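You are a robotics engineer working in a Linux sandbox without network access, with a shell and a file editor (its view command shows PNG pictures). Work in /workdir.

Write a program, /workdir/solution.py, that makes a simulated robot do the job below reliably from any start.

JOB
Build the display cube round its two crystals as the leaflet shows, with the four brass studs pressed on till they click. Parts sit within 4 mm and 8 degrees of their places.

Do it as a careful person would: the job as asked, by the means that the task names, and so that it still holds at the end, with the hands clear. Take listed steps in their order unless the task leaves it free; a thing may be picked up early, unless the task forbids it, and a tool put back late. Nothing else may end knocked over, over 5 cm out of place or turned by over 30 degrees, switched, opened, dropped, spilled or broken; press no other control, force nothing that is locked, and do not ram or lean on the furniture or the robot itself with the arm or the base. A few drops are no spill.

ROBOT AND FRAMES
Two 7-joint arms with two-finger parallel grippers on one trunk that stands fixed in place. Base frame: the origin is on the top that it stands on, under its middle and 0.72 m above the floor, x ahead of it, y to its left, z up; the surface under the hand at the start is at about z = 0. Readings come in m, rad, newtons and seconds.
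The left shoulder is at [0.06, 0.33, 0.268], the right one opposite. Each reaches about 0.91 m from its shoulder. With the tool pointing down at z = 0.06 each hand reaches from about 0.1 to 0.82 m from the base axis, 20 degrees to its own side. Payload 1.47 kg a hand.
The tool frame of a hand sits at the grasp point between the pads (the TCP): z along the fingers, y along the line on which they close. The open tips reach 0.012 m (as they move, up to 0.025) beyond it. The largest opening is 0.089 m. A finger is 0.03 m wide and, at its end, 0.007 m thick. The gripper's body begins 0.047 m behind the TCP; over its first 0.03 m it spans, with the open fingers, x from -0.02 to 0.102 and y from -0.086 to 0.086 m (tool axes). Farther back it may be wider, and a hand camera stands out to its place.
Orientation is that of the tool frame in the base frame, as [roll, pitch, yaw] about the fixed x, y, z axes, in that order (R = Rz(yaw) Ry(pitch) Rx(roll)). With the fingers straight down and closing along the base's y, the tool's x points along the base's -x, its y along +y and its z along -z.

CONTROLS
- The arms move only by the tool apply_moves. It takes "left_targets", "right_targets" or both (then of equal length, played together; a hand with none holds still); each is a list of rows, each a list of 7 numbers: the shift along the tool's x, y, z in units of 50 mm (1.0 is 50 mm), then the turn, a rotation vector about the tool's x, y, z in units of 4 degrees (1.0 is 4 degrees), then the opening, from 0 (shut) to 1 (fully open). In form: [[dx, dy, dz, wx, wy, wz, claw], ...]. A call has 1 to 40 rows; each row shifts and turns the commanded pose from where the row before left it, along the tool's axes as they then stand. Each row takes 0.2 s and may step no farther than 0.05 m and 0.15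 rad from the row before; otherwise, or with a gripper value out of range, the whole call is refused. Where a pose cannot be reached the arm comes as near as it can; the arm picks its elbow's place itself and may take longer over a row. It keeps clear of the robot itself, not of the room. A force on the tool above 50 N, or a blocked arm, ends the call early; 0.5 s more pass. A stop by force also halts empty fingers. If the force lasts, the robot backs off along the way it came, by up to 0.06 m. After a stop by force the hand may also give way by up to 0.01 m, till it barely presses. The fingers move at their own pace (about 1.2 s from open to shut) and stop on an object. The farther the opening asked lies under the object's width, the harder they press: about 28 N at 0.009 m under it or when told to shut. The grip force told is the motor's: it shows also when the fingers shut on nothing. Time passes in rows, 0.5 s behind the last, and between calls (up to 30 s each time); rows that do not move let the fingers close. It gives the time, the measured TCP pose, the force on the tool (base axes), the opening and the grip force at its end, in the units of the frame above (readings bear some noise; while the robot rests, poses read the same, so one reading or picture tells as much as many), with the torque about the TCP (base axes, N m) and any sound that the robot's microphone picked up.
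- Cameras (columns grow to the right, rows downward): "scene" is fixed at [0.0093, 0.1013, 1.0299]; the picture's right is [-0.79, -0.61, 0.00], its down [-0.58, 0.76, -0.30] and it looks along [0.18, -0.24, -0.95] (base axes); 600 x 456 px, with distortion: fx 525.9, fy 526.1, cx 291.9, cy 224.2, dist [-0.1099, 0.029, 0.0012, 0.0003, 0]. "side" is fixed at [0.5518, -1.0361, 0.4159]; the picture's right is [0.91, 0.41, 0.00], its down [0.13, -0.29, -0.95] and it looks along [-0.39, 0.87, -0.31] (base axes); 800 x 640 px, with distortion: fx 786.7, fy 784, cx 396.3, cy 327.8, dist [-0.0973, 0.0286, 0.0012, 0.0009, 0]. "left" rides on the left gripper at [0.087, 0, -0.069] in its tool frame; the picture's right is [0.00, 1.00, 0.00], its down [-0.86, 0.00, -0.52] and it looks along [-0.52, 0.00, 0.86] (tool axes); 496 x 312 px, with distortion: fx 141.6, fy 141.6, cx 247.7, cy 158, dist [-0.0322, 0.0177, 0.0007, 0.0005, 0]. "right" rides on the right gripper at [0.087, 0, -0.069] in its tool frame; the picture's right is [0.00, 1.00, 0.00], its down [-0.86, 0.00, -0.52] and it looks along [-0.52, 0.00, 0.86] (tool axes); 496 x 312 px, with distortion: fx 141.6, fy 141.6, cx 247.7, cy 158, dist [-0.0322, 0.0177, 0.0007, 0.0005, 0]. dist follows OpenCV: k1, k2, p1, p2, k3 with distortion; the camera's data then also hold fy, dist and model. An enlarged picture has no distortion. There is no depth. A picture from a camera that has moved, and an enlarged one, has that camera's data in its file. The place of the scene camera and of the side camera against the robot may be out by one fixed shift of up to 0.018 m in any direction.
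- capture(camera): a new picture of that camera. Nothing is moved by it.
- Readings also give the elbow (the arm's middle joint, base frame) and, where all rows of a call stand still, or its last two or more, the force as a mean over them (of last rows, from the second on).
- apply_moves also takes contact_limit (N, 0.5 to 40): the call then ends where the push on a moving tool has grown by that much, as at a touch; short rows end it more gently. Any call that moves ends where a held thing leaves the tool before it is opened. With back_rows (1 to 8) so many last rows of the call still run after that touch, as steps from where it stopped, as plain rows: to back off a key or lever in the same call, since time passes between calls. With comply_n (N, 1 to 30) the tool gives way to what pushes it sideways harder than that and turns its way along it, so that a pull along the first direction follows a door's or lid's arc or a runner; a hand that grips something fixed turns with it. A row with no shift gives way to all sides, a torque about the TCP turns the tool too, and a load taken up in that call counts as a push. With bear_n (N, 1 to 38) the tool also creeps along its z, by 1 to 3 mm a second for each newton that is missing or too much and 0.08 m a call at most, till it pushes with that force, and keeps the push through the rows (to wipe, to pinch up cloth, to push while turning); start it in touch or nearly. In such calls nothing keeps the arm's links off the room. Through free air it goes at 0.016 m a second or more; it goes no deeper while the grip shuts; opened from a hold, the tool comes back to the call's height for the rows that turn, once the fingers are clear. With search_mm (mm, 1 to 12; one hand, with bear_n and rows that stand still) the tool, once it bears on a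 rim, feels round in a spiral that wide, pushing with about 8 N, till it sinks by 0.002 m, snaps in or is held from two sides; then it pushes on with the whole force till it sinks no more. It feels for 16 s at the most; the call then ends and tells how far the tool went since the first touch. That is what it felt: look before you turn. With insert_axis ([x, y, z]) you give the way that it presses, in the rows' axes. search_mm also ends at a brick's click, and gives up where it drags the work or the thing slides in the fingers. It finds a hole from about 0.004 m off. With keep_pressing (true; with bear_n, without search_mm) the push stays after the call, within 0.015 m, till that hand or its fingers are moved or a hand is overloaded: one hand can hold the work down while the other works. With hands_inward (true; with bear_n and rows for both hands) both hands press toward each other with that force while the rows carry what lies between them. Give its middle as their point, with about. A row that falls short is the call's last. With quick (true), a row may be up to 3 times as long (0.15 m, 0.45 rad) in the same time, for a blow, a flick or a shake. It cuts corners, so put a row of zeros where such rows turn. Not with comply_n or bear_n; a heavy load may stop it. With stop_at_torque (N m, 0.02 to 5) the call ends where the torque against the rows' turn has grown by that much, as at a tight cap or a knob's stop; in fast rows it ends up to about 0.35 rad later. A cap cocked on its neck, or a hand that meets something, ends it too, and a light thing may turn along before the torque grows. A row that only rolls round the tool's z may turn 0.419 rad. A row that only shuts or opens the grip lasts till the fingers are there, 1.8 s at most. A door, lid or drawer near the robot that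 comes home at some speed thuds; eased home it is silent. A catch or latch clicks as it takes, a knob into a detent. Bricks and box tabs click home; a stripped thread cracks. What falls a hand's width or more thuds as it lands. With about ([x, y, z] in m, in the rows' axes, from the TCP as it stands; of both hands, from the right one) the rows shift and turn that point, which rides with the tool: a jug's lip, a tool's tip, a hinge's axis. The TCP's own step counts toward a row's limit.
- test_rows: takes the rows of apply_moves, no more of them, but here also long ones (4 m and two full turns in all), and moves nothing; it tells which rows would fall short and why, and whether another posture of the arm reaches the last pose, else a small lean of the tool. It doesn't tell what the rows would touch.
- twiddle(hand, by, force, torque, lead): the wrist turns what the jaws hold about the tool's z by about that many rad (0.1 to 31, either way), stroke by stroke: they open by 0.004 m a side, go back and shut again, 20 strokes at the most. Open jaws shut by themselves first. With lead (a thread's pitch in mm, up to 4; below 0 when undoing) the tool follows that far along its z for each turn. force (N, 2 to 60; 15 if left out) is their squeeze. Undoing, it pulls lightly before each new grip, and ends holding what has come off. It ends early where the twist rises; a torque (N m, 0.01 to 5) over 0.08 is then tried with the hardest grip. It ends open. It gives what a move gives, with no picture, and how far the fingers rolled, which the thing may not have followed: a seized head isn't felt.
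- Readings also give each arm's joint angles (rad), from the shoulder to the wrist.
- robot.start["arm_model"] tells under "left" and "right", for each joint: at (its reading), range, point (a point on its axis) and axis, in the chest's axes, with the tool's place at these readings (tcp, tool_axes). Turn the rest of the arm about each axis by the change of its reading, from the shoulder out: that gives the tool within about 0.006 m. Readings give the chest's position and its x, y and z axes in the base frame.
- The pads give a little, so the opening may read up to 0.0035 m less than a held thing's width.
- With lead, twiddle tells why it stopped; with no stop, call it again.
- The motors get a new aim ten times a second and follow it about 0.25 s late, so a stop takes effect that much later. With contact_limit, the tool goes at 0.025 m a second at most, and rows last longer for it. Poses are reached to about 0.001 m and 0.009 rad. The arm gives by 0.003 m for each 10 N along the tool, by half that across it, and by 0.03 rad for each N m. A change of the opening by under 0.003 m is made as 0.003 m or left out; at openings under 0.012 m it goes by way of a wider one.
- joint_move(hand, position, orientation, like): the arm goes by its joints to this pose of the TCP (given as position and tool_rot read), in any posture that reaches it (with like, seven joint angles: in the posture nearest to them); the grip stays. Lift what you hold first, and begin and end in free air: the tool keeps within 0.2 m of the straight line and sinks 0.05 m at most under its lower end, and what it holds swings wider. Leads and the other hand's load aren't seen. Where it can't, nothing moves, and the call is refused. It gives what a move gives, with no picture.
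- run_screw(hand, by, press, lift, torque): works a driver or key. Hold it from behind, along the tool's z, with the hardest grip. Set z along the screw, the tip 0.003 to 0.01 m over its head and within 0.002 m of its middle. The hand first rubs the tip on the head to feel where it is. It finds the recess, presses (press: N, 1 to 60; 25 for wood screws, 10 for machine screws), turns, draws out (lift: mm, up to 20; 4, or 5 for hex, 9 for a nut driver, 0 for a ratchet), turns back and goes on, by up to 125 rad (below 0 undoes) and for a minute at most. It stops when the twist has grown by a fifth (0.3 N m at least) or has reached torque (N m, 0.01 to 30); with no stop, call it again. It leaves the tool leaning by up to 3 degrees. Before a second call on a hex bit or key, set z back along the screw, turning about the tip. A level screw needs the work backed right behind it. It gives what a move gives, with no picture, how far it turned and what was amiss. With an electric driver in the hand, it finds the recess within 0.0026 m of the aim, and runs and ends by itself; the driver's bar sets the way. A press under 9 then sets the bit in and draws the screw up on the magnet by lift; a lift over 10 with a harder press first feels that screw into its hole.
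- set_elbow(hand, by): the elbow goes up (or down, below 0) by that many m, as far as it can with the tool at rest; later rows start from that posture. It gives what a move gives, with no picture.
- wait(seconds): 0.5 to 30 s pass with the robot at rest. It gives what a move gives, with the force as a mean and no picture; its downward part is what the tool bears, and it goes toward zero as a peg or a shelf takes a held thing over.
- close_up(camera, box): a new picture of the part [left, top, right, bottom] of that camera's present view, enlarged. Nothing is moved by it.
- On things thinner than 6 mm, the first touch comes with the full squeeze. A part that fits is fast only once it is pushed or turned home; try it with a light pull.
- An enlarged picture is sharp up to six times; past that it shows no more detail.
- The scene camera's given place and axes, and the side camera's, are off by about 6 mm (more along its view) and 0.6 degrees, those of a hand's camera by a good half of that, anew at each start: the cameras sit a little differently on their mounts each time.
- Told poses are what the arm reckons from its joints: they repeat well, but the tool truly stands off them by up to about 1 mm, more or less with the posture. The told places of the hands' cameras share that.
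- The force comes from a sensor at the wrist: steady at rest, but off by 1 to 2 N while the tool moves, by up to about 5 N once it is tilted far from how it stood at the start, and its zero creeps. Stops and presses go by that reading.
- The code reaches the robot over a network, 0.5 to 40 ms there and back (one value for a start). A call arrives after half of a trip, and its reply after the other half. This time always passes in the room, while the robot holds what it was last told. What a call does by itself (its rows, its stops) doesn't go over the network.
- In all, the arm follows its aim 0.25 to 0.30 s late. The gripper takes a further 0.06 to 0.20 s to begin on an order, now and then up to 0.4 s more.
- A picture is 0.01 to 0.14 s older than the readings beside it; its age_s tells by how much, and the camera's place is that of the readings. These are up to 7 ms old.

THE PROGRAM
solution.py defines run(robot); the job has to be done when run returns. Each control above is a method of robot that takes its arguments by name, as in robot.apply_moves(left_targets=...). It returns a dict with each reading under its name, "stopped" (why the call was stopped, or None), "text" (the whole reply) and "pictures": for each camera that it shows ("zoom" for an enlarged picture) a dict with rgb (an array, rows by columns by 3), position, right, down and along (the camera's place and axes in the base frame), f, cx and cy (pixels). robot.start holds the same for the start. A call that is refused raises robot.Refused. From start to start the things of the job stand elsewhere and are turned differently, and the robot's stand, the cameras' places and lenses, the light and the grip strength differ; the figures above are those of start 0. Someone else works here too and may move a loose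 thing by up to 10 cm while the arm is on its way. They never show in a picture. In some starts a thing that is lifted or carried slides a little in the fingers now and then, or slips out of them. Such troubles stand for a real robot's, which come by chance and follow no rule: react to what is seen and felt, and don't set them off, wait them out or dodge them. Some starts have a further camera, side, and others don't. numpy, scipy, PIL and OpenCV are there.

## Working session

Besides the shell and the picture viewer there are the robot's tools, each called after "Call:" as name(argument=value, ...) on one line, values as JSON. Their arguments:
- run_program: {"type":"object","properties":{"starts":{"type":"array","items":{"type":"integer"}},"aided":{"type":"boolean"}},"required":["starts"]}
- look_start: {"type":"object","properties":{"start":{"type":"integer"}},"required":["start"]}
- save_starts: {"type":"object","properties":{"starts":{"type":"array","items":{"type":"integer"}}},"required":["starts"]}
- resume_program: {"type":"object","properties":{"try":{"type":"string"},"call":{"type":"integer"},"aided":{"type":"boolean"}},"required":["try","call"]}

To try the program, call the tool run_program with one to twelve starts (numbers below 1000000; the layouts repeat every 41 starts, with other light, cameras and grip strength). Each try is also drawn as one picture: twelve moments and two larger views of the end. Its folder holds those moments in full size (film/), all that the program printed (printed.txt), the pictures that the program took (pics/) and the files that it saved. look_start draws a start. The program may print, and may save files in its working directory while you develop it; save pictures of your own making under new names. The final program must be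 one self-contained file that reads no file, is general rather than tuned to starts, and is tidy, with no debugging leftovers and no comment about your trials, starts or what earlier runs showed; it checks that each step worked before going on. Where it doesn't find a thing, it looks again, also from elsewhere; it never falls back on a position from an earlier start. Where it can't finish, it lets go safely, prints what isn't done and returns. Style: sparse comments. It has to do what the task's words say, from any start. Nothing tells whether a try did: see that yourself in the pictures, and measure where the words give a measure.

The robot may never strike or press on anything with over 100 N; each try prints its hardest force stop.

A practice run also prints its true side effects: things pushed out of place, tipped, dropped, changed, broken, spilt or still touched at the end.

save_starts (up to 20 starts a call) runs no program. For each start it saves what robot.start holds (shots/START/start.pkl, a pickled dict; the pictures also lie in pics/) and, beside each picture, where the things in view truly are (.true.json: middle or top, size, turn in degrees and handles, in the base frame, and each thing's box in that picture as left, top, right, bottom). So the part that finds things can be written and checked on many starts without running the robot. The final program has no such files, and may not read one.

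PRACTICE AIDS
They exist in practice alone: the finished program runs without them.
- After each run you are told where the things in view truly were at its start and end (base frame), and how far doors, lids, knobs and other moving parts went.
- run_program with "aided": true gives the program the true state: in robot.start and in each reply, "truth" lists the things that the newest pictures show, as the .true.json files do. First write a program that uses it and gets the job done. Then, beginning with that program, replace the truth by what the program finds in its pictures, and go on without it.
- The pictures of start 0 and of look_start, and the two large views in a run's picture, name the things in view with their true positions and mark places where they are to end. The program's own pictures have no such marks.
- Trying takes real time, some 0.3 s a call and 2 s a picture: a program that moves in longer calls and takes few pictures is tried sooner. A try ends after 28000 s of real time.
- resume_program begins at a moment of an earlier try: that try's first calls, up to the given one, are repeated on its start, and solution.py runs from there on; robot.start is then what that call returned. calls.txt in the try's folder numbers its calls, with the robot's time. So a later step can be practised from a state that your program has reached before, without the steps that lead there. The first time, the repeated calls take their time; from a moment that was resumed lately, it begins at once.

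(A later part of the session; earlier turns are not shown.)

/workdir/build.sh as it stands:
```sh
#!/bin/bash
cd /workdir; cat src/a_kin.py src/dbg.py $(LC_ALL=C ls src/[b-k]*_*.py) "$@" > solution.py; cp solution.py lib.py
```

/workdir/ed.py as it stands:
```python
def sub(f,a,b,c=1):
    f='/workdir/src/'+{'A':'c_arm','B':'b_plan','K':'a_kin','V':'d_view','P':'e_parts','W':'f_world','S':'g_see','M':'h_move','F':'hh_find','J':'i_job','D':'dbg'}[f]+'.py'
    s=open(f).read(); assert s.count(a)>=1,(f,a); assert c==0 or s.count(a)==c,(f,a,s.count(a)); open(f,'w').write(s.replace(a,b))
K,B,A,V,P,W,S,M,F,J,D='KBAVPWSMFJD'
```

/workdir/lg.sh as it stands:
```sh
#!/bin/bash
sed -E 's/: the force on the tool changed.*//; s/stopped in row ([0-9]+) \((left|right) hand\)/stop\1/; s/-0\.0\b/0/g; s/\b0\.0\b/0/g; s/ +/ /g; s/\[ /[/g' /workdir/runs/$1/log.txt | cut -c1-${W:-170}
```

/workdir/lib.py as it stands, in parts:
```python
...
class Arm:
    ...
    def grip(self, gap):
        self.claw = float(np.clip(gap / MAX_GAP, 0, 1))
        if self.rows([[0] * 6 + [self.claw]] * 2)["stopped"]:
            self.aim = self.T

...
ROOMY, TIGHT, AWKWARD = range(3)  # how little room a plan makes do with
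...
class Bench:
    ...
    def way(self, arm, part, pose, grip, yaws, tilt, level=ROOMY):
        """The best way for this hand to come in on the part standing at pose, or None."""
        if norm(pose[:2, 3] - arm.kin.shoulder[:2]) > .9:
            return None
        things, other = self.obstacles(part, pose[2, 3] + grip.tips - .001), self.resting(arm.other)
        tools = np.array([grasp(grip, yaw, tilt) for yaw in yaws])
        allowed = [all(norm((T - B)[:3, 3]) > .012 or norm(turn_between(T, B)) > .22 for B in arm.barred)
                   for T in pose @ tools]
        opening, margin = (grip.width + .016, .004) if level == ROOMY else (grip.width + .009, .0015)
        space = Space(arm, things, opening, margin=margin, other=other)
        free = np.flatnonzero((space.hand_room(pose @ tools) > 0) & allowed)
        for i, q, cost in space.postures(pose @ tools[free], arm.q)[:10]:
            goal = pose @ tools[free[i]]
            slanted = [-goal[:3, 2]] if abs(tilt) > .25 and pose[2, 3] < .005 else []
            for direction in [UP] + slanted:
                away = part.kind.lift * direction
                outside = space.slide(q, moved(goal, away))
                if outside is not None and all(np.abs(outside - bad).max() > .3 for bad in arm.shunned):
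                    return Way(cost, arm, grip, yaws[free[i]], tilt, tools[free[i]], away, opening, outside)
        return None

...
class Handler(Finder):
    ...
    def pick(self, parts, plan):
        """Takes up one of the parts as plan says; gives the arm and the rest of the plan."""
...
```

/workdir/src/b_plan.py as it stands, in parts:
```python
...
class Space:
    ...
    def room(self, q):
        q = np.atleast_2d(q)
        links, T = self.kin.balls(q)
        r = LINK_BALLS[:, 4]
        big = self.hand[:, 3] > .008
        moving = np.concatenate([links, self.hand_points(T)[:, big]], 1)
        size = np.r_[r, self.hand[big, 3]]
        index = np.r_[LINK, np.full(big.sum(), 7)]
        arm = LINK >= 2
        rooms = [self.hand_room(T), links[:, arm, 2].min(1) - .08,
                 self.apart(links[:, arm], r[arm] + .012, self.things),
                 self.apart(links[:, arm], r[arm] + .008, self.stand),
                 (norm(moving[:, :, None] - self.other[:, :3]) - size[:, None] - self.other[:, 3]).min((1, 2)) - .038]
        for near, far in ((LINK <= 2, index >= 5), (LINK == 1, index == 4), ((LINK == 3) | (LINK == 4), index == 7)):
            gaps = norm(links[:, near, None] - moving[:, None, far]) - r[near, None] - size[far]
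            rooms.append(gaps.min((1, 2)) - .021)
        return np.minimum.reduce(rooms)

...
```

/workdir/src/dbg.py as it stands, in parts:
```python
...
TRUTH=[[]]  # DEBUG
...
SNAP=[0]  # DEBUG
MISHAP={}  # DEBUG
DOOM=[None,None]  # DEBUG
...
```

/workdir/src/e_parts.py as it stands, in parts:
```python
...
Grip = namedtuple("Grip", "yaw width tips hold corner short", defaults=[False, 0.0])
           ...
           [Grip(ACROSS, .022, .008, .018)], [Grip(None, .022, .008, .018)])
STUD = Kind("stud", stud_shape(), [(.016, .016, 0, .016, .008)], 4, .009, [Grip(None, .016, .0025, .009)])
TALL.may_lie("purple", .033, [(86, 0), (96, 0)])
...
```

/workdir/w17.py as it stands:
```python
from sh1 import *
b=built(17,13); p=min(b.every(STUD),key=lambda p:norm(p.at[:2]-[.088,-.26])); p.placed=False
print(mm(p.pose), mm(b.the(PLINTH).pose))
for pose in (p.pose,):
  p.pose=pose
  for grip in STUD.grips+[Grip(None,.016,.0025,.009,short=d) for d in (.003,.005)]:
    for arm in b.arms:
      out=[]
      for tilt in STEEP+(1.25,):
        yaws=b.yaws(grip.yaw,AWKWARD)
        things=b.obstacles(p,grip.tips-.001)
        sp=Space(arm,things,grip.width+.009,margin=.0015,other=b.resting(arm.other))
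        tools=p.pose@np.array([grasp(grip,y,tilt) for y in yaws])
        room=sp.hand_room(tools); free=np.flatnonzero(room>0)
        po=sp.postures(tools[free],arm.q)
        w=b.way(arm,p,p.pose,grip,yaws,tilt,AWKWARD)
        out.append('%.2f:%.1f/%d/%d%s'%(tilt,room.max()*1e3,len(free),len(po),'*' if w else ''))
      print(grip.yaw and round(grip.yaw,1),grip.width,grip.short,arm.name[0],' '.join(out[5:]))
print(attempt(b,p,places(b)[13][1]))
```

```bash
cd /workdir && python3 - <<'EOF'
from ed import *
sub(P,'''4, .009, [Grip(None, .016, .0025, .009)])''','''4, .009, [Grip(None, .016, .0025, .009)],
            [Grip(None, .016, .0025, .009, short=.0045)])''')
sub(W,'''        opening, margin = (grip.width + .016, .004) if level == ROOMY else (grip.width + .009, .0015)
''','''        opening, margin = grip.width + (.016, .009, .007)[level], (.004, .0015, .0015)[level]
''')
EOF
./build.sh; python3 w17.py | tail -1; (python3 off2.py $(seq 0 2 39) > o_even.txt 2>&1 &) ; python3 off2.py $(seq 1 2 39) > o_odd.txt 2>&1; sleep 40; sort -n o_even.txt o_odd.txt > o_new.txt; wc -l o_new.txt; diff <(sed 's/ [0-9]*s$//' o_base.txt) <(sed 's/ [0-9]*s$//' o_new.txt) | grep '^>' | cut -c1-170
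```

```text
['OK 3s']
37 o_new.txt
> 0 [8, 8] mingap 42 t*R-0.65 sL mL sR sR-0.25 cR-0.2 c*L-0.35 c*L0.35 c*pL-0.65 tR sL-0.2 sR-0.2 s*pL-0.65 s*R0.8
> 1 [8, 8] mingap 111 <sR0.65> tL s*R-0.5 mL-0.25 sL0.5 sL0.5 cL-0.2 cR cL c*L-0.35 tL sL-0.2 sL sL s*L-0.35
> 2 [8, 8] mingap 70 tL sL mL sR sR cL cL-0.2 cL cR-0.2 tR sL-0.2 sL s*L0.35 s*L-0.35
> 3 [8, 8] mingap 115 tR sL-0.2 mL sL0.5 sL-0.25 cR cL cR-0.2 cR tL sL-0.2 sL s*R-0.5 s*pR-0.65
> 4 [7, 4] mingap 116 tR0.2 s*L mL sL0.5 sL-0.25 c!L0.8 cL-0.2 cR-0.2 cR-0.2 tL-0.2 sL-0.2 sL-0.2 sL-0.2 s*R-0.35
> 5 [8, 8] mingap 48 tR-0.2 sR mL sL0.5 sL-0.25 cL-0.2 c*pL-0.2 c*L-0.2 c*L-0.35 tL sR sL sL-0.2 s*L-0.5
> 7 [8, 8] mingap 67 tR sL mL sL-0.25 s!L-0.65 cR cL cL-0.2 cL tL sL s*L-0.35 s*R-0.35 s*L-0.5
> 8 [8, 8] mingap 59 tL sR mL sL sL-0.25 cL-0.2 c*L-0.2 c*L-0.35 c*L-0.35 tR sL-0.2 sR-0.2 s*L-0.35 s*R-0.65
> 9 [8, 8] mingap 44 tL sL mL sR s!L-0.5 cL-0.2 cL-0.2 cL c*L-0.5 tL sL-0.2 sL sL s*R-0.65
> 10 [8, 8] mingap 111 tL sL mL sR sR cL cR c*pL c*R0.8 tL sL-0.2 sR s*L-0.5 s*!L-0.65
> 11 [8, 8] mingap 101 tR sL-0.2 mL sL-0.25 sL cR cR cR-0.2 c*R-0.35 tL sR0.2 sR s*R0.65 s*L-0.5
> 12 [8, 8] mingap 77 <cL0.2> <sR-0.2> t*R-0.65 sL mL sL0.5 s!L-0.65 cL cR cL0.2 c*L-0.5 tL sR-0.2 sR sR-0.2 sR-0.2
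> 13 [8, 8] mingap 68 tR sR mL sL sL cR0.2 cL cR0.2 cL tL sR sL-0.2 sL-0.2 s*L-0.65
> 14 [8, 8] mingap 66 tR sL mL sR-0.25 sL0.5 cL0.2 cL cL-0.2 c*L-0.35 tR sL-0.2 sL sL-0.2 s*R-0.35
> 15 [7, 3] mingap 43 tL-0.2 sL0.2 mL sL-0.25 sL-0.25 cL-0.2 c*pL-0.65 c*L0.8 c*L-0.65 tL-0.2 sL-0.2 sL-0.2 s*R-0.2 s*R-0.65
> 16 [8, 8] mingap 104 tR sR-0.2 mL sL-0.25 sL-0.25 cR0.2 cL-0.2 cL cL tL sR-0.2 sR-0.2 sL s*L-0.5
> 17 [8, 8] mingap 62 <sR1.1> tL sL mL sR sR-0.25 cL cL cL c*L-0.35 tR sR sL sL-0.2 sL
> 18 [8, 2] mingap 129 t*L-0.5 sL0.2 mL sL sL-0.25 cL cL c*L-0.65 c*L0.8 tL sL sL s*L-0.65 s*L-0.65
> 19 [8, 8] mingap 66 tL sL mL s!R-0.5 s!R-0.35 cL-0.2 c*L-0.5 cL-0.2 c*L tR sL sL0.2 sL sR
> 20 [8, 8] mingap 47 tL sL mR sR sL0.5 cR c*pL-0.5 c*L-0.5 c*R-0.65 tL sL sR s*L-0.5 s*R0.65
> 21 [7, 7] mingap 124 tL sL mL sL-0.25 sR cR-0.2 cL cR-0.2 c*R-0.65 tR-0.2 sR-0.2 sR s*R0.8 s*pR0.95
> 22 [8, 8] mingap 52 tL sL mL sR sL0.5 cL cL cL-0.2 c*L-0.5 tR sR-0.2 sL sL sL
> 23 [8, 8] mingap 85 t*R-0.35 sL mL sL0.5 sL-0.25 cR cL c*pR-0.2 c*L-0.35 tL sL-0.2 sL s*R-0.35 s*L-0.35
> 24 [6, 5] mingap 84 tR sR-0.2 m!L-0.65 sL0.5 sL0.5 cR cR cL-0.2 c*!R-0.35 tL-0.2 sL-0.2 sR sR-0.2 s*!R0.95
> 25 [8, 8] mingap 47 tL s*R-0.5 mL sR-0.25 sL0.5 cL0.2 c*L1.1 c*R-0.65 c*L0.8 tL sL-0.2 sL sL-0.2 s*pL-0.35
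> 26 [6, 7] mingap 51 tR sR mL-0.25 sL-0.25 sL-0.25 cL-0.2 cL c*R c*R-0.35 tR sL-0.2 sL s*L-0.35 s*R-0.5
> 27 [7, 7] mingap 114 tL sL mL sR sR-0.25 cL c*R-0.65 c*R-0.65 c*R-0.5 tR-0.2 sL s*R-0.65 s*R-0.65 s*R-0.65
> 28 [8, 8] mingap 94 tR sL mL s!L-0.65 sL-0.25 c!R-0.5 cL-0.2 cL c*L0.35 tR sL-0.2 sR sL s*L-0.35
> 29 [8, 8] mingap 85 tL sL mL sL0.5 sL0.5 cR cL c*L-0.35 c*L-0.5 tR sL sL sL s*R-0.65
> 30 [8, 8] mingap 110 t*R-0.35 sL mL sL-0.25 sL-0.25 c*L-0.35 c*R-0.35 c*L0.35 c*L-0.5 t*pR sL sL-0.2 sL sL
> 31 [7, 8] mingap 61 tR s*L-0.35 mL sL0.5 sL-0.25 cR-0.2 cL-0.2 c*L-0.35 c*L-0.5 tR sR-0.2 sL sL sL
> 32 [7, 6] mingap 101 <cR-0.35> t*L-0.65 sR0.2 mL sL-0.25 sL-0.25 cL-0.2 cL cR0.2 cR tL sL-0.2 sL sR sR
> 33 [8, 8] mingap 79 t*L-0.35 sR mL sR-0.25 sL0.5 cL cL cR-0.2 c*L-0.5 tL sL sL sL-0.2 s*L-0.5
> 35 [8, 8] mingap 72 tL sL mL sR sR cR-0.2 c*R-0.2 c*R-0.65 c*!pR0.8 tL sL sL sL-0.2 s*L-0.35
> 37 [8, 8] mingap 71 tL sL mL s!R-0.35 s!L-0.65 cR cR-0.2 c*pL c*L-0.35 tR sL-0.2 sL sL0.2 s*L-0.35
> 39 [8, 8] mingap 57 tR sR mL0.5 sL-0.25 sL-0.25 cR c!R-0.2 cL c*pR tR sL sL-0.2 sL sL0.2
```

```bash
cd /workdir && python3 - <<'EOF'
from ed import *
sub(B,'.min((1, 2)) - .038]','.min((1, 2)) - .028]')
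sub(D,"MISHAP={}  # DEBUG","MISHAP={'tall crystal':(.7,.4),'squat crystal':(.7,.4),'clip':(.45,.55),'top pane':(.5,.4),'stud':(.25,.5)}  # DEBUG")
EOF
./build.sh; python3 -c "import solution"; (nohup sh -c 'python3 off2.py $(seq 0 39) > o_new.txt 2>&1' >/dev/null 2>&1 &)
```

```text
(no output)
```

Call:
run_program(starts=[35,17,11,14,16,20], aided=true)

```text
start 35: the program ran to its end; ended at 1304 s after 887 calls; force stops 0; side effects: none; picture: runs/030_start35/film.png
truly, at the start (base frame, m): cube plinth middle [0.262, -0.05, 0.02], turned -90.0 degrees; tall crystal middle [0.411, 0.016, 0.035], turned 20.0 degrees; squat crystal middle [0.13, -0.065, 0.022], turned -166.0 degrees; mirror pane middle [0.397, 0.212, 0.066], turned -88.0 degrees; side pane middle [0.246, 0.248, 0.065], turned -88.0 degrees; side pane middle [0.249, 0.168, 0.065], turned -88.0 degrees; chrome clip middle [0.212, -0.29, 0.015], turned 13.0 degrees; chrome clip middle [0.337, -0.18, 0.015], turned -68.0 degrees; chrome clip middle [0.15, -0.327, 0.015], turned 71.0 degrees; chrome clip middle [0.253, -0.193, 0.015], turned 173.0 degrees; top pane middle [0.339, -0.327, 0.014], turned 74.0 degrees; brass stud middle [0.147, -0.138, 0.008], turned 85.0 degrees; brass stud middle [0.138, 0.009, 0.008], turned 77.0 degrees; brass stud middle [-0.012, -0.143, 0.008], turned 4.0 degrees; brass stud middle [0.401, -0.076, 0.008], turned -138.0 degrees; display cube leaflet middle [0.546, -0.05, 0.133], turned -90.0 degrees
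truly, at the end (base frame, m): cube plinth middle [0.262, -0.05, 0.02], turned -90.0 degrees; tall crystal middle [0.254, -0.019, 0.053], turned 110.0 degrees; squat crystal middle [0.253, -0.081, 0.04], turned 135.0 degrees; mirror pane middle [0.318, -0.049, 0.074], turned -90.0 degrees; side pane middle [0.262, -0.128, 0.073], turned -90.0 degrees; side pane middle [0.262, 0.028, 0.073], turned -90.0 degrees; chrome clip middle [0.23, -0.128, 0.133], turned 90.0 degrees; chrome clip middle [0.294, 0.028, 0.133], turned -90.0 degrees; chrome clip middle [0.294, -0.128, 0.133], turned -90.0 degrees; chrome clip middle [0.229, 0.028, 0.133], turned -90.0 degrees; top pane middle [0.261, -0.05, 0.148], turned 90.0 degrees; brass stud middle [0.229, 0.028, 0.147], turned -123.0 degrees; brass stud middle [0.294, -0.128, 0.147], turned 86.0 degrees; brass stud middle [0.23, -0.128, 0.147], turned 65.0 degrees; brass stud middle [0.294, 0.028, 0.147], turned -121.0 degrees
the cube is built

start 17: the program ran to its end; ended at 1032 s after 719 calls; force stops 0; side effects: none; picture: runs/030_start17/film.png
truly, at the start (base frame, m): cube plinth middle [0.312, 0.0, 0.02], turned -90.0 degrees; tall crystal middle [0.177, -0.018, 0.035], turned 166.0 degrees; squat crystal middle [0.429, -0.005, 0.022], turned -116.0 degrees; mirror pane middle [0.384, 0.237, 0.066], turned -87.0 degrees; side pane middle [0.233, 0.269, 0.065], turned -87.0 degrees; side pane middle [0.237, 0.189, 0.065], turned -87.0 degrees; chrome clip middle [0.306, -0.265, 0.015], turned -40.0 degrees; chrome clip middle [0.174, -0.105, 0.015], turned 33.0 degrees; chrome clip middle [0.32, -0.205, 0.015], turned 65.0 degrees; chrome clip middle [0.203, -0.262, 0.015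], turned 130.0 degrees; top pane middle [0.492, -0.292, 0.014], turned 75.0 degrees; brass stud middle [0.16, 0.069, 0.008], turned 135.0 degrees; brass stud middle [0.126, -0.094, 0.008], turned -72.0 degrees; brass stud middle [0.088, -0.26, 0.008], turned 86.0 degrees; brass stud middle [0.339, -0.155, 0.008], turned -74.0 degrees; display cube leaflet middle [0.588, 0.045, 0.133], turned -91.0 degrees
truly, at the end (base frame, m): cube plinth middle [0.312, 0.0, 0.02], turned -90.0 degrees; tall crystal middle [0.303, 0.031, 0.053], turned 128.0 degrees; squat crystal middle [0.303, -0.031, 0.04], turned -165.0 degrees; mirror pane middle [0.368, 0.001, 0.074], turned -90.0 degrees; side pane middle [0.312, -0.078, 0.073], turned 90.0 degrees; side pane middle [0.312, 0.078, 0.073], turned -90.0 degrees; chrome clip middle [0.343, -0.078, 0.133], turned -90.0 degrees; chrome clip middle [0.279, 0.079, 0.133], turned 90.0 degrees; chrome clip middle [0.344, 0.079, 0.133], turned 90.0 degrees; chrome clip middle [0.279, -0.078, 0.133], turned 90.0 degrees; top pane middle [0.311, 0.001, 0.148], turned 90.0 degrees; brass stud middle [0.279, 0.079, 0.147], turned 101.0 degrees; brass stud middle [0.343, -0.078, 0.147], turned -42.0 degrees; brass stud middle [0.087, -0.265, 0.008], turned 65.0 degrees; brass stud middle [0.344, 0.079, 0.147], turned -106.0 degrees; short branch middle [0.232, -0.768, 0.037], turned 90.0 degrees
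stopped: no hand can take the stud
not done: stud

start 11: the program ran to its end; ended at 490 s after 337 calls; force stops 0; side effects: none; picture: runs/030_start11/film.png
truly, at the start (base frame, m): cube plinth middle [0.316, 0.22, 0.02], turned -95.0 degrees; tall crystal middle [0.376, 0.062, 0.035], turned -18.0 degrees; squat crystal middle [0.536, 0.454, 0.022], turned -94.0 degrees; mirror pane middle [0.421, 0.496, 0.066], turned -92.0 degrees; side pane middle [0.273, 0.542, 0.065], turned -92.0 degrees; side pane middle [0.27, 0.462, 0.065], turned -92.0 degrees; chrome clip middle [0.074, 0.124, 0.015], turned -86.0 degrees; chrome clip middle [0.138, 0.202, 0.015], turned 155.0 degrees; chrome clip middle [0.46, 0.079, 0.015], turned -118.0 degrees; chrome clip middle [0.185, 0.06, 0.015], turned 94.0 degrees; top pane middle [0.376, -0.08, 0.014], turned -79.0 degrees; brass stud middle [0.151, 0.144, 0.008], turned 69.0 degrees; brass stud middle [0.194, 0.253, 0.008], turned -132.0 degrees; brass stud middle [0.0, 0.097, 0.008], turned 178.0 degrees; brass stud middle [0.06, -0.08, 0.008], turned -100.0 degrees; display cube leaflet middle [0.596, 0.2, 0.133], turned -90.0 degrees
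truly, at the end (base frame, m): cube plinth middle [0.316, 0.22, 0.02], turned -95.0 degrees; tall crystal middle [0.311, 0.25, 0.053], turned -111.0 degrees; squat crystal middle [0.472, 0.459, 0.022], turned -71.0 degrees; mirror pane middle [0.421, 0.496, 0.066], turned -92.0 degrees; side pane middle [0.273, 0.542, 0.065], turned -92.0 degrees; side pane middle [0.27, 0.462, 0.065], turned -92.0 degrees; chrome clip middle [0.074, 0.124, 0.015], turned -86.0 degrees; chrome clip middle [0.138, 0.202, 0.015], turned 155.0 degrees; chrome clip middle [0.46, 0.079, 0.015], turned -118.0 degrees; chrome clip middle [0.185, 0.06, 0.015], turned 94.0 degrees; top pane middle [0.376, -0.08, 0.014], turned -79.0 degrees; brass stud middle [0.151, 0.144, 0.008], turned 69.0 degrees; brass stud middle [0.193, 0.252, 0.008], turned -131.0 degrees; brass stud middle [0.0, 0.097, 0.008], turned 178.0 degrees; brass stud middle [0.06, -0.08, 0.008], turned -100.0 degrees; short branch middle [0.232, -0.652, 0.037], turned -90.0 degrees
stopped: no hand can take the squat crystal
not done: squat crystal, mirror, side pane, side pane, clip, clip, clip, clip, top pane, stud, stud, stud, stud

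start 14: the program ran to its end; ended at 1197 s after 861 calls; force stops 0; side effects: none; picture: runs/030_start14/film.png
truly, at the start (base frame, m): cube plinth middle [0.286, 0.078, 0.02], turned -89.0 degrees; tall crystal middle [0.369, -0.192, 0.035], turned 77.0 degrees; squat crystal middle [0.424, 0.147, 0.022], turned 124.0 degrees; mirror pane middle [0.391, 0.331, 0.066], turned -100.0 degrees; side pane middle [0.25, 0.396, 0.065], turned -100.0 degrees; side pane middle [0.237, 0.317, 0.065], turned -100.0 degrees; chrome clip middle [0.218, -0.291, 0.015], turned -65.0 degrees; chrome clip middle [0.195, -0.132, 0.015], turned 158.0 degrees; chrome clip middle [-0.005, -0.106, 0.015], turned 111.0 degrees; chrome clip middle [0.26, -0.212, 0.015], turned 66.0 degrees; top pane middle [0.423, -0.347, 0.014], turned -176.0 degrees; brass stud middle [0.19, -0.063, 0.008], turned -116.0 degrees; brass stud middle [0.187, 0.04, 0.008], turned 129.0 degrees; brass stud middle [0.394, -0.007, 0.008], turned -56.0 degrees; brass stud middle [0.14, -0.106, 0.008], turned 127.0 degrees; display cube leaflet middle [0.59, 0.015, 0.133], turned -90.0 degrees
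truly, at the end (base frame, m): cube plinth middle [0.286, 0.078, 0.02], turned -89.0 degrees; tall crystal middle [0.278, 0.108, 0.053], turned 78.0 degrees; squat crystal middle [0.278, 0.047, 0.04], turned 166.0 degrees; mirror pane middle [0.343, 0.079, 0.074], turned -89.0 degrees; side pane middle [0.287, 0.0, 0.073], turned 91.0 degrees; side pane middle [0.286, 0.157, 0.073], turned -89.0 degrees; chrome clip middle [0.255, -0.001, 0.133], turned -90.0 degrees; chrome clip middle [0.254, 0.157, 0.133], turned 91.0 degrees; chrome clip middle [0.318, 0.0, 0.133], turned -90.0 degrees; chrome clip middle [0.318, 0.157, 0.133], turned 91.0 degrees; top pane middle [0.285, 0.078, 0.148], turned -90.0 degrees; brass stud middle [0.318, 0.157, 0.147], turned -77.0 degrees; brass stud middle [0.255, -0.001, 0.147], turned 42.0 degrees; brass stud middle [0.254, 0.157, 0.147], turned -16.0 degrees; brass stud middle [0.318, 0.0, 0.147], turned 156.0 degrees; short branch middle [0.232, -0.718, 0.037], turned 90.0 degrees
the cube is built

start 16: the program ran to its end; ended at 1078 s after 739 calls; force stops 0; side effects: none; picture: runs/030_start16/film.png
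truly, at the start (base frame, m): cube plinth middle [0.302, 0.052, 0.02], turned -89.0 degrees; tall crystal middle [0.312, 0.229, 0.035], turned -99.0 degrees; squat crystal middle [0.123, 0.117, 0.022], turned -157.0 degrees; mirror pane middle [0.412, 0.414, 0.066], turned -79.0 degrees; side pane middle [0.257, 0.423, 0.065], turned -79.0 degrees; side pane middle [0.273, 0.345, 0.065], turned -79.0 degrees; chrome clip middle [0.229, 0.231, 0.015], turned 179.0 degrees; chrome clip middle [0.423, -0.025, 0.015], turned -143.0 degrees; chrome clip middle [0.174, -0.1, 0.015], turned 159.0 degrees; chrome clip middle [0.239, -0.181, 0.015], turned -55.0 degrees; top pane middle [0.492, -0.199, 0.014], turned -6.0 degrees; brass stud middle [0.446, -0.071, 0.008], turned 75.0 degrees; brass stud middle [0.165, -0.246, 0.008], turned 39.0 degrees; brass stud middle [0.185, 0.113, 0.008], turned -35.0 degrees; brass stud middle [0.136, 0.018, 0.008], turned 71.0 degrees; pane holder middle [0.314, 0.394, 0.014], turned -79.0 degrees
truly, at the end (base frame, m): cube plinth middle [0.331, 0.068, 0.02], turned -110.0 degrees; tall crystal middle [0.334, 0.101, 0.053], turned -147.0 degrees; squat crystal middle [0.313, 0.042, 0.04], turned 86.0 degrees; mirror pane middle [0.384, 0.049, 0.074], turned -110.0 degrees; side pane middle [0.305, -0.005, 0.073], turned 70.0 degrees; side pane middle [0.366, 0.137, 0.082], turned -110.0 degrees; chrome clip middle [0.274, 0.192, 0.007], turned -62.0 degrees; chrome clip middle [0.423, -0.025, 0.015], turned -143.0 degrees; chrome clip middle [0.174, -0.1, 0.015], turned 159.0 degrees; chrome clip middle [0.239, -0.181, 0.015], turned -55.0 degrees; top pane middle [0.492, -0.199, 0.014], turned -6.0 degrees; brass stud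 middle [0.446, -0.071, 0.008], turned 75.0 degrees; brass stud middle [0.165, -0.246, 0.008], turned 39.0 degrees; brass stud middle [0.185, 0.113, 0.008], turned -35.0 degrees; brass stud middle [0.136, 0.018, 0.008], turned 71.0 degrees; short branch middle [0.232, -0.668, 0.037], turned 90.0 degrees
stopped: the clip doesn't get to its place
not done: clip, clip, clip, clip, top pane, stud, stud, stud, stud

start 20: the program ran to its end; ended at 265 s after 328 calls; force stops 0; side effects: cb tall on the floor; picture: runs/030_start20/film.png
truly, at the start (base frame, m): cube plinth middle [0.334, -0.09, 0.02], turned -93.0 degrees; tall crystal middle [0.223, -0.116, 0.035], turned 14.0 degrees; squat crystal middle [0.448, -0.16, 0.022], turned -132.0 degrees; mirror pane middle [0.317, 0.163, 0.066], turned -90.0 degrees; side pane middle [0.166, 0.203, 0.065], turned -90.0 degrees; side pane middle [0.167, 0.123, 0.065], turned -90.0 degrees; chrome clip middle [0.178, -0.261, 0.015], turned -37.0 degrees; chrome clip middle [0.219, -0.433, 0.015], turned -74.0 degrees; chrome clip middle [0.201, -0.325, 0.015], turned -46.0 degrees; chrome clip middle [0.504, -0.42, 0.015], turned -60.0 degrees; top pane middle [0.346, -0.316, 0.014], turned 17.0 degrees; brass stud middle [0.162, -0.41, 0.008], turned 16.0 degrees; brass stud middle [0.186, -0.37, 0.008], turned -78.0 degrees; brass stud middle [0.182, -0.084, 0.008], turned -90.0 degrees; brass stud middle [0.361, -0.505, 0.008], turned -67.0 degrees; short branch middle [0.232, -0.868, 0.037], turned 90.0 degrees
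truly, at the end (base frame, m): cube plinth middle [0.334, -0.09, 0.02], turned -93.0 degrees; tall crystal middle [-0.181, -0.209, -0.705], turned -83.0 degrees; squat crystal middle [0.448, -0.16, 0.022], turned -132.0 degrees; mirror pane middle [0.317, 0.163, 0.066], turned -90.0 degrees; side pane middle [0.166, 0.203, 0.065], turned -90.0 degrees; side pane middle [0.167, 0.123, 0.065], turned -90.0 degrees; chrome clip middle [0.178, -0.261, 0.015], turned -37.0 degrees; chrome clip middle [0.219, -0.433, 0.015], turned -74.0 degrees; chrome clip middle [0.201, -0.325, 0.015], turned -46.0 degrees; chrome clip middle [0.504, -0.42, 0.015], turned -60.0 degrees; top pane middle [0.346, -0.316, 0.014], turned 17.0 degrees; brass stud middle [0.162, -0.41, 0.008], turned 16.0 degrees; brass stud middle [0.186, -0.37, 0.008], turned -78.0 degrees; brass stud middle [0.182, -0.084, 0.008], turned -90.0 degrees; brass stud middle [0.361, -0.505, 0.008], turned -67.0 degrees
stopped: can't find the tall crystal
not done: tall crystal, squat crystal, mirror, side pane, side pane, clip, clip, clip, clip, top pane, stud, stud, stud, stud
```

```bash
cd /workdir; cat > ev.sh <<'EOF'
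#!/bin/bash
# events of a run
W=${W:-150} /workdir/lg.sh $1 | grep -E "INJECT|DROPPED|LOST|TROUBLE|TRUTH|examine|shove|stood|MISSED|felt|^pick.*(relay|[1-9][0-9]+ (left|right))|guess" | awk '{if ($0!=p) print; p=$0}'
EOF
chmod +x ev.sh; for s in 17 11 20; do echo "=== $s"; ./ev.sh 030_start$s | head -40; done
```

```text
=== 17
INJECT 0
 DROPPED tall crystal [175.3 -17.1 150.8 | 180.0 0 -60.0] None
LOST the tall crystal is not where it was
 TRUTH tall crystal [((0.177, -0.019, 0.035), 0)]
 examine tall crystal [(0, 0.59), (86, 0.03), (96, 0.03)] [175.6 -18.0 0 | 0 0 0] TRUE[1.4 -1. -0. ] t0
INJECT 0.17
 DROPPED squat crystal [407.1 -10.5 101.8 | 179.9 -0.1 -164.3] None
LOST the squat crystal is not where it was
 TRUTH squat crystal [((0.422, -0.029, 0.018), 74)]
 examine squat crystal [(0, 0.16), (73, 0.45), (90, 0.16), (131, 0.07), (180, 0.1)] [423.3 -32.5 0 | 0 0 126.5] TRUE[3.6 -1. -1.5] t74
pick squat crystal 73 left -0.16999999999999998 0.037599999999999995 0.016 relay [np.float64(1.08)] 230.7
 stood [0.4 -0.7 -0.7 | -0.1 -0.2 0] [1.5 0.8 -1.8] stop16
LOST the squat crystal is not where it was
 TRUTH squat crystal [((0.433, 0.434, 0.022), 0)]
 examine squat crystal [(0, 0.73), (73, 0.1), (90, 0.07), (131, 0.1), (180, 0.08)] [432.0 434.7 0 | 0 0 0] TRUE[1. -0.7 0.5] t0
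INJECT 0
 DROPPED clip [171.9 -104.2 112.7 | -179.9 0.1 -55.6] None
LOST the clip is not where it was
 TRUTH clip [((0.174, -0.107, 0.015), 0), ((0.203, -0.262, 0.015), 0), ((0.306, -0.265, 0.015), 0), ((0.32, -0.205, 0.015), 0)]
 examine clip [(0, 0.59), (90, 0.16), (90, 0.23)] [172.6 -105.6 0 | 0 0 -140.2] TRUE[-0.2 2. 0. ] t0
pick clip 0 left -0.35 0.0132 0.016 relay [] 623.2
INJECT 0
 DROPPED clip [201.9 -261.5 116.6 | -179.9 20.0 42.0] None
LOST the clip is not where it was
 TRUTH clip [((0.203, -0.262, 0.015), 0), ((0.281, 0.078, 0.133), 0), ((0.344, -0.078, 0.133), 0), ((0.345, 0.078, 0.133), 0)]
 examine clip [(0, 0.64), (90, 0.1), (90, 0.17)] [200.8 -261.7 0 | 0 0 126.1] TRUE[-1.5 -1.6 0. ] t0
pick clip 0 left -0.35 0.0132 0.016 relay [] 666.3
 DROPPED stud [158.8 69.5 85.3 | -179.7 -0.2 60.0] stop6: the held thing left the tool; the commanded pose is now the measured one
LOST the stud is not where it was
 TRUTH stud [((0.088, -0.26, 0.008), 0), ((0.126, -0.094, 0.008), 0), ((0.154, 0.064, 0.008), 0), ((0.339, -0.155, 0.008), 0)]
 examine stud [(0, 0.72), (49, 0.28), (90, 0.23), (118, 0.26), (180, 0.26)] [153.3 64.1 0 | 0 0 0] TRUE[0.7 -0.1 -0. ] t0
pick stud 0 right 1.1 0.016 0.009 relay [] 967.0
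LOST the stud is not where it was
 TRUTH stud [((0.087, -0.265, 0.008), 0), ((0.279, 0.079, 0.147), 0), ((0.343, -0.078, 0.147), 0), ((0.344, 0.079, 0.147), 0)]
 examine stud [(0, 0.66), (49, 0.29), (90, 0.27), (118, 0.17), (180, 0.14)] [85.1 -263.9 0 | 0 0 -10.0] TRUE[2. -0.8 0. ] t0
=== 11
INJECT 0.98
 DROPPED tall crystal [314.1 248.3 143.4 | -180.0 0.1 85.5] None
LOST the tall crystal is not where it was
 TRUTH tall crystal [((0.218, 0.254, 0.014), 96)]
 examine tall crystal [(0, 0), (86, 0.02), (96, 0.03)] [293.8 269.2 18.0 | 0 0 -45.1] TRUE[-42.8 -64.4 -19. ] t96
 guess 0.44 96 [220.1 252.1 0 | 0 0 -58.6] TRUE[-2.8 -0.8 -1. ] t96
 examine tall crystal [(0, 0.04), (86, 0.26), (96, 0.53)] [219.2 252.2 0 | 0 0 -62.3] TRUE[-2.1 -0.2 -1. ] t96
shove tall crystal left [219.2 252.2 0 | 0 0 -62.3] [224.3 188.8 29.6 | 180.0 -45.8 130.0] [224.3 298.1 29.6 | 180.0 -45.8 130.0]
 shoved [224.2 294.2 30.4 | 179.8 -45.8 130.2] [-1.1 0.4 -0.6] None
LOST the tall crystal is not where it was
 TRUTH tall crystal [((0.216, 0.332, 0.014), 87)]
 examine tall crystal [(0, 0.05), (86, 0.71), (96, 0.44)] [217.9 331.4 0 | 0 0 -19.1] TRUE[-2. -0.1 -0.5] t87
pick tall crystal 86 left 0.5800000000000001 0.028799999999999996 0.016 relay [np.float64(1.08)] 247.5
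 stood [-0.6 0 -0.2 | -0.1 0 0.1] [-0.5 0.2 0.2] stop15
LOST the tall crystal is not where it was
 TRUTH tall crystal [((0.203, -0.046, 0.014), 96)]
 examine tall crystal [(0, 0.07), (86, 0.34), (96, 0.5)] [204.1 -47.4 0 | 0 0 -60.4] TRUE[-1.8 -0.2 -1. ] t96
pick tall crystal 96 left -0.42 0.0288 0.016 relay [np.float64(1.08)] 303.3
 stood [-1.1 -0.1 -0.4 | 0.3 0.1 0] [-1.6 0.3 0.6] stop18
LOST the tall crystal is not where it was
 TRUTH tall crystal [((0.208, -0.055, 0.035), 0)]
 examine tall crystal [(0, 0.53), (86, 0.03), (96, 0.03)] [208.3 -55.2 0 | 0 0 0] TRUE[-0.3 0.2 0. ] t0
INJECT 0.47
 DROPPED squat crystal [538.4 454.4 232.2 | 179.8 11.5 90.0] None
LOST the squat crystal is not where it was
 TRUTH squat crystal [((0.472, 0.459, 0.022), 180)]
 examine squat crystal [(0, 0), (73, 0.01), (90, 0.01), (131, 0.01), (180, 0)] [539.8 458.9 0 | 0 0 -89.8] OLD[4.9 -2.8 -0.1] t0
 guess 0.44 180 [472.4 457.5 0 | 0 0 0] TRUE[-0.4 1.5 0.7] t180
 examine squat crystal [(0, 0.21), (73, 0.2), (90, 0.14), (131, 0.12), (180, 0.59)] [472.6 458.8 0 | 0 0 0] TRUE[-0.6 0.2 0.7] t180
=== 20
INJECT 0.18
 DROPPED tall crystal [241.8 -107.7 128.7 | 180.0 0.2 15.2] None
LOST the tall crystal is not where it was
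 TRUTH tall crystal [((-0.027, -0.231, 0.015), 87), ((-0.026, -0.231, 0.015), 87)]
 examine tall crystal [(0, 0), (86, 0.01), (96, 0.01)] [231.3 -97.9 0 | 0 0 -0.6] OLD[-8.1 -18.2 20. ] t0
```

```bash
cd /workdir && W=170 ./lg.sh 030_start16 | grep -n -v -E "^cal|outlook|bear" | sed -n '8,125p' | cut -c1-150; grep -c . o_new.txt; grep FAIL o_new.txt
```

```text
26:pick tall crystal 0 right 0 0.0285 0.016 [] 87.0
27: sight tall crystal [311.2 229.3 0 | 0 0 0] off [-1.6 0.2 0 | 0 0 0] 0.61 0.61 TRUE[0.8 -0.3 -0. ] t0
28: gap 0.0285 [0.4 0.1 0. ] [0 0.1 -0.6 | 0 0 0.1] None
29: grip [-0.3 0 0 | 0 0 0] 0.68 TRUE[0.1 -0.1 0. ] t0
30: lifted 0.0285 [0.2 -0.1 -1.1] None
31: measure plinth [0 -0.2 0 | 0 0 0] 0.96 TRUE[-0.4 0.4 0. ] t0
32: load 0 0.76 0.0285 TRUE[-0. -0.7 -0.2] t0
33: load 0 0.78 0.0285 TRUE[0.3 -0.3 -0.2] t0
34: measure plinth [0.1 0.2 0 | 0 0 0.1] 0.96 TRUE[-0.5 0.2 0. ] t0
35: at [-0.7 0.4 0.1 | 0.1 0.3 0] [0.3 -0.2 0. ] 0.0285
36: at [-0.7 0.4 0.1 | 0.1 0.3 0] [0.3 -0.2 0. ] 0.0285
42: at [-0.1 0.3 0.1 | 0 -0.1 0] [0.1 0.4 6.3] 0.0285
43: at [-0.1 0.3 0.1 | 0 -0.1 0] [0.1 0.4 6.3] 0.0285
44: at [-0.1 0.3 0.1 | 0 -0.1 0] [0.1 0.4 6.3] 0.0285
45: at [-0.1 0.3 0.1 | 0 -0.1 0] [0.1 0.4 6.3] 0.0285
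46: measure tall crystal [-31.5 -7.7 18.3 | 0 0 90.0] 0.68 TRUE[0.3 -0.9 -0.3] t0
47:pick squat crystal 0 right -0.2 0.0375 0.016 [] 128.3
48: sight squat crystal [120.9 116.2 0 | 0 0 0] off [-0.9 0.9 0 | 0 0 0] 0.71 0.82 TRUE[2.1 0.8 0.5] t0
49: gap 0.0375 [0. -0.3 0. ] [-0.2 -0.4 0 | 0.1 0.1 0.1] None
50: grip [0 1.3 0 | 0 0 0] 0.52 TRUE[0.4 -3.4 0.5] t0
51: lifted 0.0375 [-0.3 -0.1 -1. ] None
52:INJECT 0
53: DROPPED squat crystal [123.4 116.6 124.7 | -180.0 11.4 -0.1] None
54:LOST the squat crystal is not where it was
55: TRUTH squat crystal [((0.114, 0.047, 0.022), 180)]
56: examine squat crystal [(0, 0), (73, 0), (90, 0), (131, 0), (180, 0)] [120.1 95.6 0 | 0 0 -79.3] OLD[-20.5 6.8 3.2] t0
58: guess 0.59 180 [114.1 46.7 0 | 0 0 0] TRUE[-0.1 0.3 0.7] t180
59: examine squat crystal [(0, 0.15), (73, 0.24), (90, 0.22), (131, 0.24), (180, 0.72)] [113.3 46.4 0 | 0 0 0] TRUE[0.7 0.6 0.7] t180
60:pick squat crystal 180 left -0.42 0.0376 0.016 relay [np.float64(1.08)] 182.2
61: sight squat crystal [112.9 46.4 0 | 0 0 0] off [-0.4 0 0 | 0 0 0] 0.7 0.61 TRUE[1.1 0.6 0.7] t180
62: gap 0.0375 [0.1 0. 0.4] [0 -0.3 -0.9 | 0.1 0.1 -0.2] None
63: grip [-0.6 0.5 0 | 0 0 0] 0.53 TRUE[0.8 -0.3 0.7] t180
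64: lifted 0.0375 [0.2 -0.2 -0.5] None
65: stood [0.2 0.4 -0.3 | 0 0.2 0] [-0.3 0.1 -1.4] stop17
66:LOST the squat crystal is not where it was
67: TRUTH squat crystal [((0.416, -0.324, 0.018), 75)]
68: examine squat crystal [(0, 0.03), (73, 0.06), (90, 0.06), (131, 0.06), (180, 0.04)] [408.6 -336.7 0 | 0 0 27.9] TRUE[12.5 7.7 -0.8] t75
70: guess 0.3 73 [417.7 -330.3 0 | 0 0 94.3] TRUE[6.4 1.2 -1.5] t75
71: examine squat crystal [(0, 0.19), (73, 0.45), (90, 0.28), (131, 0.16), (180, 0.17)] [416.0 -329.5 0 | 0 0 93.3] TRUE[5.5 -0.4 -1.5] t75
72:pick squat crystal 73 right -0.16999999999999998 0.037599999999999995 0.016 relay [np.float64(1.08)] 259.5
73: sight squat crystal [416.1 -329.2 0 | 0 0 90.2] off [0.3 -0.1 0 | 0 0 -3.1] 0.53 0.68 TRUE[5.2 0. -1.5] t75
74: gap 0.0363 [0.3 -0.4 0. ] [-0.5 0.1 0.1 | -0.1 0.1 -0.1] None
75: grip [0 0.3 0 | 0 0 0] 0.78 TRUE[5.1 -0.4 -1.5] t75
76: lifted 0.0363 [0.4 -0.4 -1. ] None
77: stood [0.8 -0.4 -0.3 | -0.1 0.2 0.3] [-1.4 -0.3 1.2] stop13
78:LOST the squat crystal is not where it was
79: TRUTH squat crystal [((0.321, -0.145, 0.022), 0)]
80: examine squat crystal [(0, 0.72), (73, 0.12), (90, 0.1), (131, 0.07), (180, 0.11)] [321.1 -145.9 0 | 0 0 0] TRUE[-0.1 0.9 0.5] t0
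81:pick squat crystal 0 right 0 0.0375 0.016 [] 318.6
82: sight squat crystal [320.3 -145.1 0 | 0 0 0] off [-0.8 0.8 0 | 0 0 0] 0.59 0.57 TRUE[0.7 0.1 0.5] t0
83: gap 0.0363 [0.2 0.2 0.1] [0.3 0.5 0.1 | 0 0.2 -0.2] None
84: grip [-0.2 0.4 0 | 0 0 0] 0.75 TRUE[0. -1. 0.5] t0
85: lifted 0.0369 [0.1 0. -1.2] None
86: measure plinth [-0.2 0.1 0 | 0 0 0] 0.92 TRUE[-0.2 0.1 0. ] t0
87: load 16.3 0.76 0.0369 TRUE[0.2 -0.5 -0.9] t2
88: load 16.3 0.74 0.0369 TRUE[1.1 -0.7 0.4] t1
89: measure plinth [0.3 0.2 0 | 0 0 0] 0.91 TRUE[-0.5 -0.1 0. ] t0
90: at [-0.2 0.6 0.1 | 0.3 0.1 0] [-0.5 1.1 0.2] 0.0369
91: at [-0.2 0.6 0.1 | 0.3 0.1 0] [-0.5 1.1 0.2] 0.0369
97: at [-0.3 0.5 0.1 | -0.2 0.1 0] [0.1 -0.3 7.4] 0.0369
98: at [-0.3 0.5 0.1 | -0.2 0.1 0] [0.1 -0.3 7.4] 0.0369
99: at [-0.3 0.5 0.1 | -0.2 0.1 0] [0.1 -0.3 7.4] 0.0369
100: at [-0.3 0.5 0.1 | -0.2 0.1 0] [0.1 -0.3 7.4] 0.0369
101: measure squat crystal [30.8 -8.0 18.6 | 0 0.1 90.1] 0.57 TRUE[0.4 -0.7 -0.1] t0
102:pick mirror 0 left 0 0.005 0.016 [] 351.8
103: sight mirror [411.1 414.2 10.0 | 0 0 12.0] off [2.1 0 0 | 0 0 0.2] 0.77 0.88 TRUE[0.8 -0.4 0. ] t0
104: gap 0.0047 [-0.2 0. -0.1] [0.2 0.2 -0.1 | 0.2 0.1 0.1] None
105: grip [0.1 0 0 | 0 0 0] 0.77 TRUE[0.6 -0.4 0. ] t0
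106: lifted 0.0047 [-0.4 -0.2 -1. ] None
107: measure plinth [0.4 -0.3 0 | 0 0 0.2] 0.98 TRUE[-0.9 0.2 0. ] t0
108: load 4.3 0.42 0.0047 TRUE[-0.1 -1.8 -4.7] t0
109: at [0.8 -0.6 146.7 | -0.2 0 -0.1] [-0.1 0. -1.2] 0.0047
110: at [1.0 -12.5 24.7 | -0.3 0 -0.1] [-0.3 -0.2 0.6] 0.0047
111: at [-0.7 12.4 24.6 | 0.5 -0.1 -0.1] [-1. 0. 0.9] 0.0047
112: felt [0.0247 0.0246] 0.1 TRUE[0.1 -1. -0.1] t0
113: foot [-0.2 -2.1 0 | 0 0 0] 1.0 TRUE[-0. 0.7 -0.2] t0
114: measure plinth [0.1 0.1 0 | 0 0 0.1] 0.97 TRUE[-1. 0.1 0. ] t0
118: at [0.1 0.3 0.4 | 0.1 0 0.1] [-0.5 -0.2 4. ] 0.0047
119: measure mirror [-0.6 55.8 18.1 | 0 0.1 90.1] 0.98 TRUE[0.3 0.3 -0.1] t0
120: measure plinth [-0.2 0.6 0 | 0 0 0.1] 0.49 TRUE[-0.8 -0.6 0. ] t0
121: inspect [0 -0.2 0 | 0 -0.6 0.2] 0.8 TRUE[0.5 0.8 -0. ] t0 [0 0.5 0.9 | 0.3 -0.2 0] 0.8
122:pick side pane 0 left -0.25 0.005 0.016 [] 425.0
123: sight side pane [270.5 343.3 10.0 | 0 -0.1 -78.3] off [0.7 0 0 | 0 -0.1 -0.1] 0.77 0.93 TRUE[-1.1 2.7 0.5] t0
124: gap 0.0047 [-0.2 -0.3 0. ] [0.6 0 0 | 0 -0.2 -0.2] None
125: grip [0.6 0 0 | 0 0 0] 0.75 TRUE[-0.7 2.5 0.5] t0
126: lifted 0.0047 [-0.4 -0.4 -0.9] None
127: measure plinth [-0.9 -0.2 0 | 0 0 -0.1] 0.91 TRUE[0.1 -0.4 0. ] t0
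128: load 3.5 0.54 0.0047 TRUE[-1.3 4.1 -2.6] t1
129: at [1.7 -1.1 144.1 | -0.1 -0.1 0.1] [-0.7 -0.2 -0.7] 0.0047
130: at [-0.1 -11.3 25.7 | -0.2 0 -0.1] [-0.6 -0.5 0.5] 0.0047
131: at [0.2 12.6 24.1 | 0.3 0.3 -0.1] [-0.6 -0.3 0.3] 0.0047
132: felt [0.0257 0.0241] 1.3 TRUE[-1. 3.6 0. ] t1
133: foot [0.5 3.0 0 | 0 0 0] 0.68 TRUE[-0.9 0.1 0.1] t0
134: measure plinth [0.9 0.3 0 | 0 0 0.1] 0.84 TRUE[-0.8 -0.7 0. ] t0
154: at [0.7 -0.6 0.3 | 0.1 0.2 0.2] [0.5 -0.1 2.8] 0.0053
155: measure side pane [-77.5 -0.6 18.0 | 0 -0.3 0.3] 0.85 TRUE[-1.1 0.6 0.5] t0
156: measure plinth [-0.5 -0.3 0 | 0 0 0] 0.86 TRUE[-0.4 -0.4 0. ] t0
157: inspect [0 0.4 0 | 0 0.1 0.1] 0.55 TRUE[-0.4 -0.1 0.5] t0 [0 0.4 1.0 | -0.1 0.1 -0.1] 0.56
158:pick side pane 0 left 0.25 0.005 0.016 [] 515.3
159: sight side pane [254.0 422.4 10.0 | 0 0 -78.4] off [-0.1 0 0 | 0 0 -0.2] 0.84 0.94 TRUE[0. 3. 0.5] t0
160: gap 0.0047 [-0.5 -0.4 0. ] [-0.4 0.5 -0.5 | 0 0.1 0.1] None
161: grip [0.3 0 0 | 0 0 0] 0.6 TRUE[0.1 3. 0.5] t0
162: lifted 0.0047 [-0.5 -0.5 -0.8] None
163: measure plinth [0.5 -0.3 0 | 0 0 0.1] 0.88 TRUE[-0.9 -0.1 0. ] t0
164: load 12.3 0.43 0.0053 TRUE[-1.3 2.7 -22.4] t1
165: at [1.4 -0.8 143.9 | 0 0.1 -0.2] [-1.1 -0.5 -1. ] 0.0053
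166: at [-0.6 12.4 44.9 | -0.1 0.1 -0.4] [-1.1 -0.4 0. ] 0.0047
167: at [-0.1 -12.5 45.0 | 0 0 0.3] [-1.2 -0.5 -0.2] 0.0047
168: felt [0.0449 0.045 ] -0.1 TRUE[-0.1 2.7 -0.1] t0
169: foot [-1.0 3.0 0 | 0 0 0] 0.65 TRUE[0.9 -0.7 -0.1] t0
170: measure plinth [-0.1 -0.4 0 | 0 0 0] 0.89 TRUE[-0.9 0.2 0. ] t0
173: at [0.1 0.7 -0.1 | 0 0 0] [-1.4 -0.2 4.1] 0.0047
174: measure side pane [77.7 -0.9 18.0 | 0 -0.3 -180.0] 0.79 TRUE[0.9 -0.4 0.5] t0
175: measure plinth [-0.7 -0.4 0 | 0 0 -0.1] 0.86 TRUE[-0.1 0.7 0. ] t0
176: inspect [0 1.3 0 | 0 0 0] 0.6 TRUE[0.4 -1.3 0.5] t0 [-0.1 1.4 0.4 | 0.1 -0.2 0] 0.61
177:pick clip 0 right 0.2 0.0132 0.016 [] 587.6
178: sight clip [228.0 230.1 0 | 0 0 -1.9] off [-1.0 -1.0 0 | 0 0 -1.1] 0.66 0.89 TRUE[1. 1. 0.] t0
179: gap 0.0127 [0.4 -0.5 -0.3] [-0.5 -0.1 0.4 | 0.1 0.1 0.1] None
40
```

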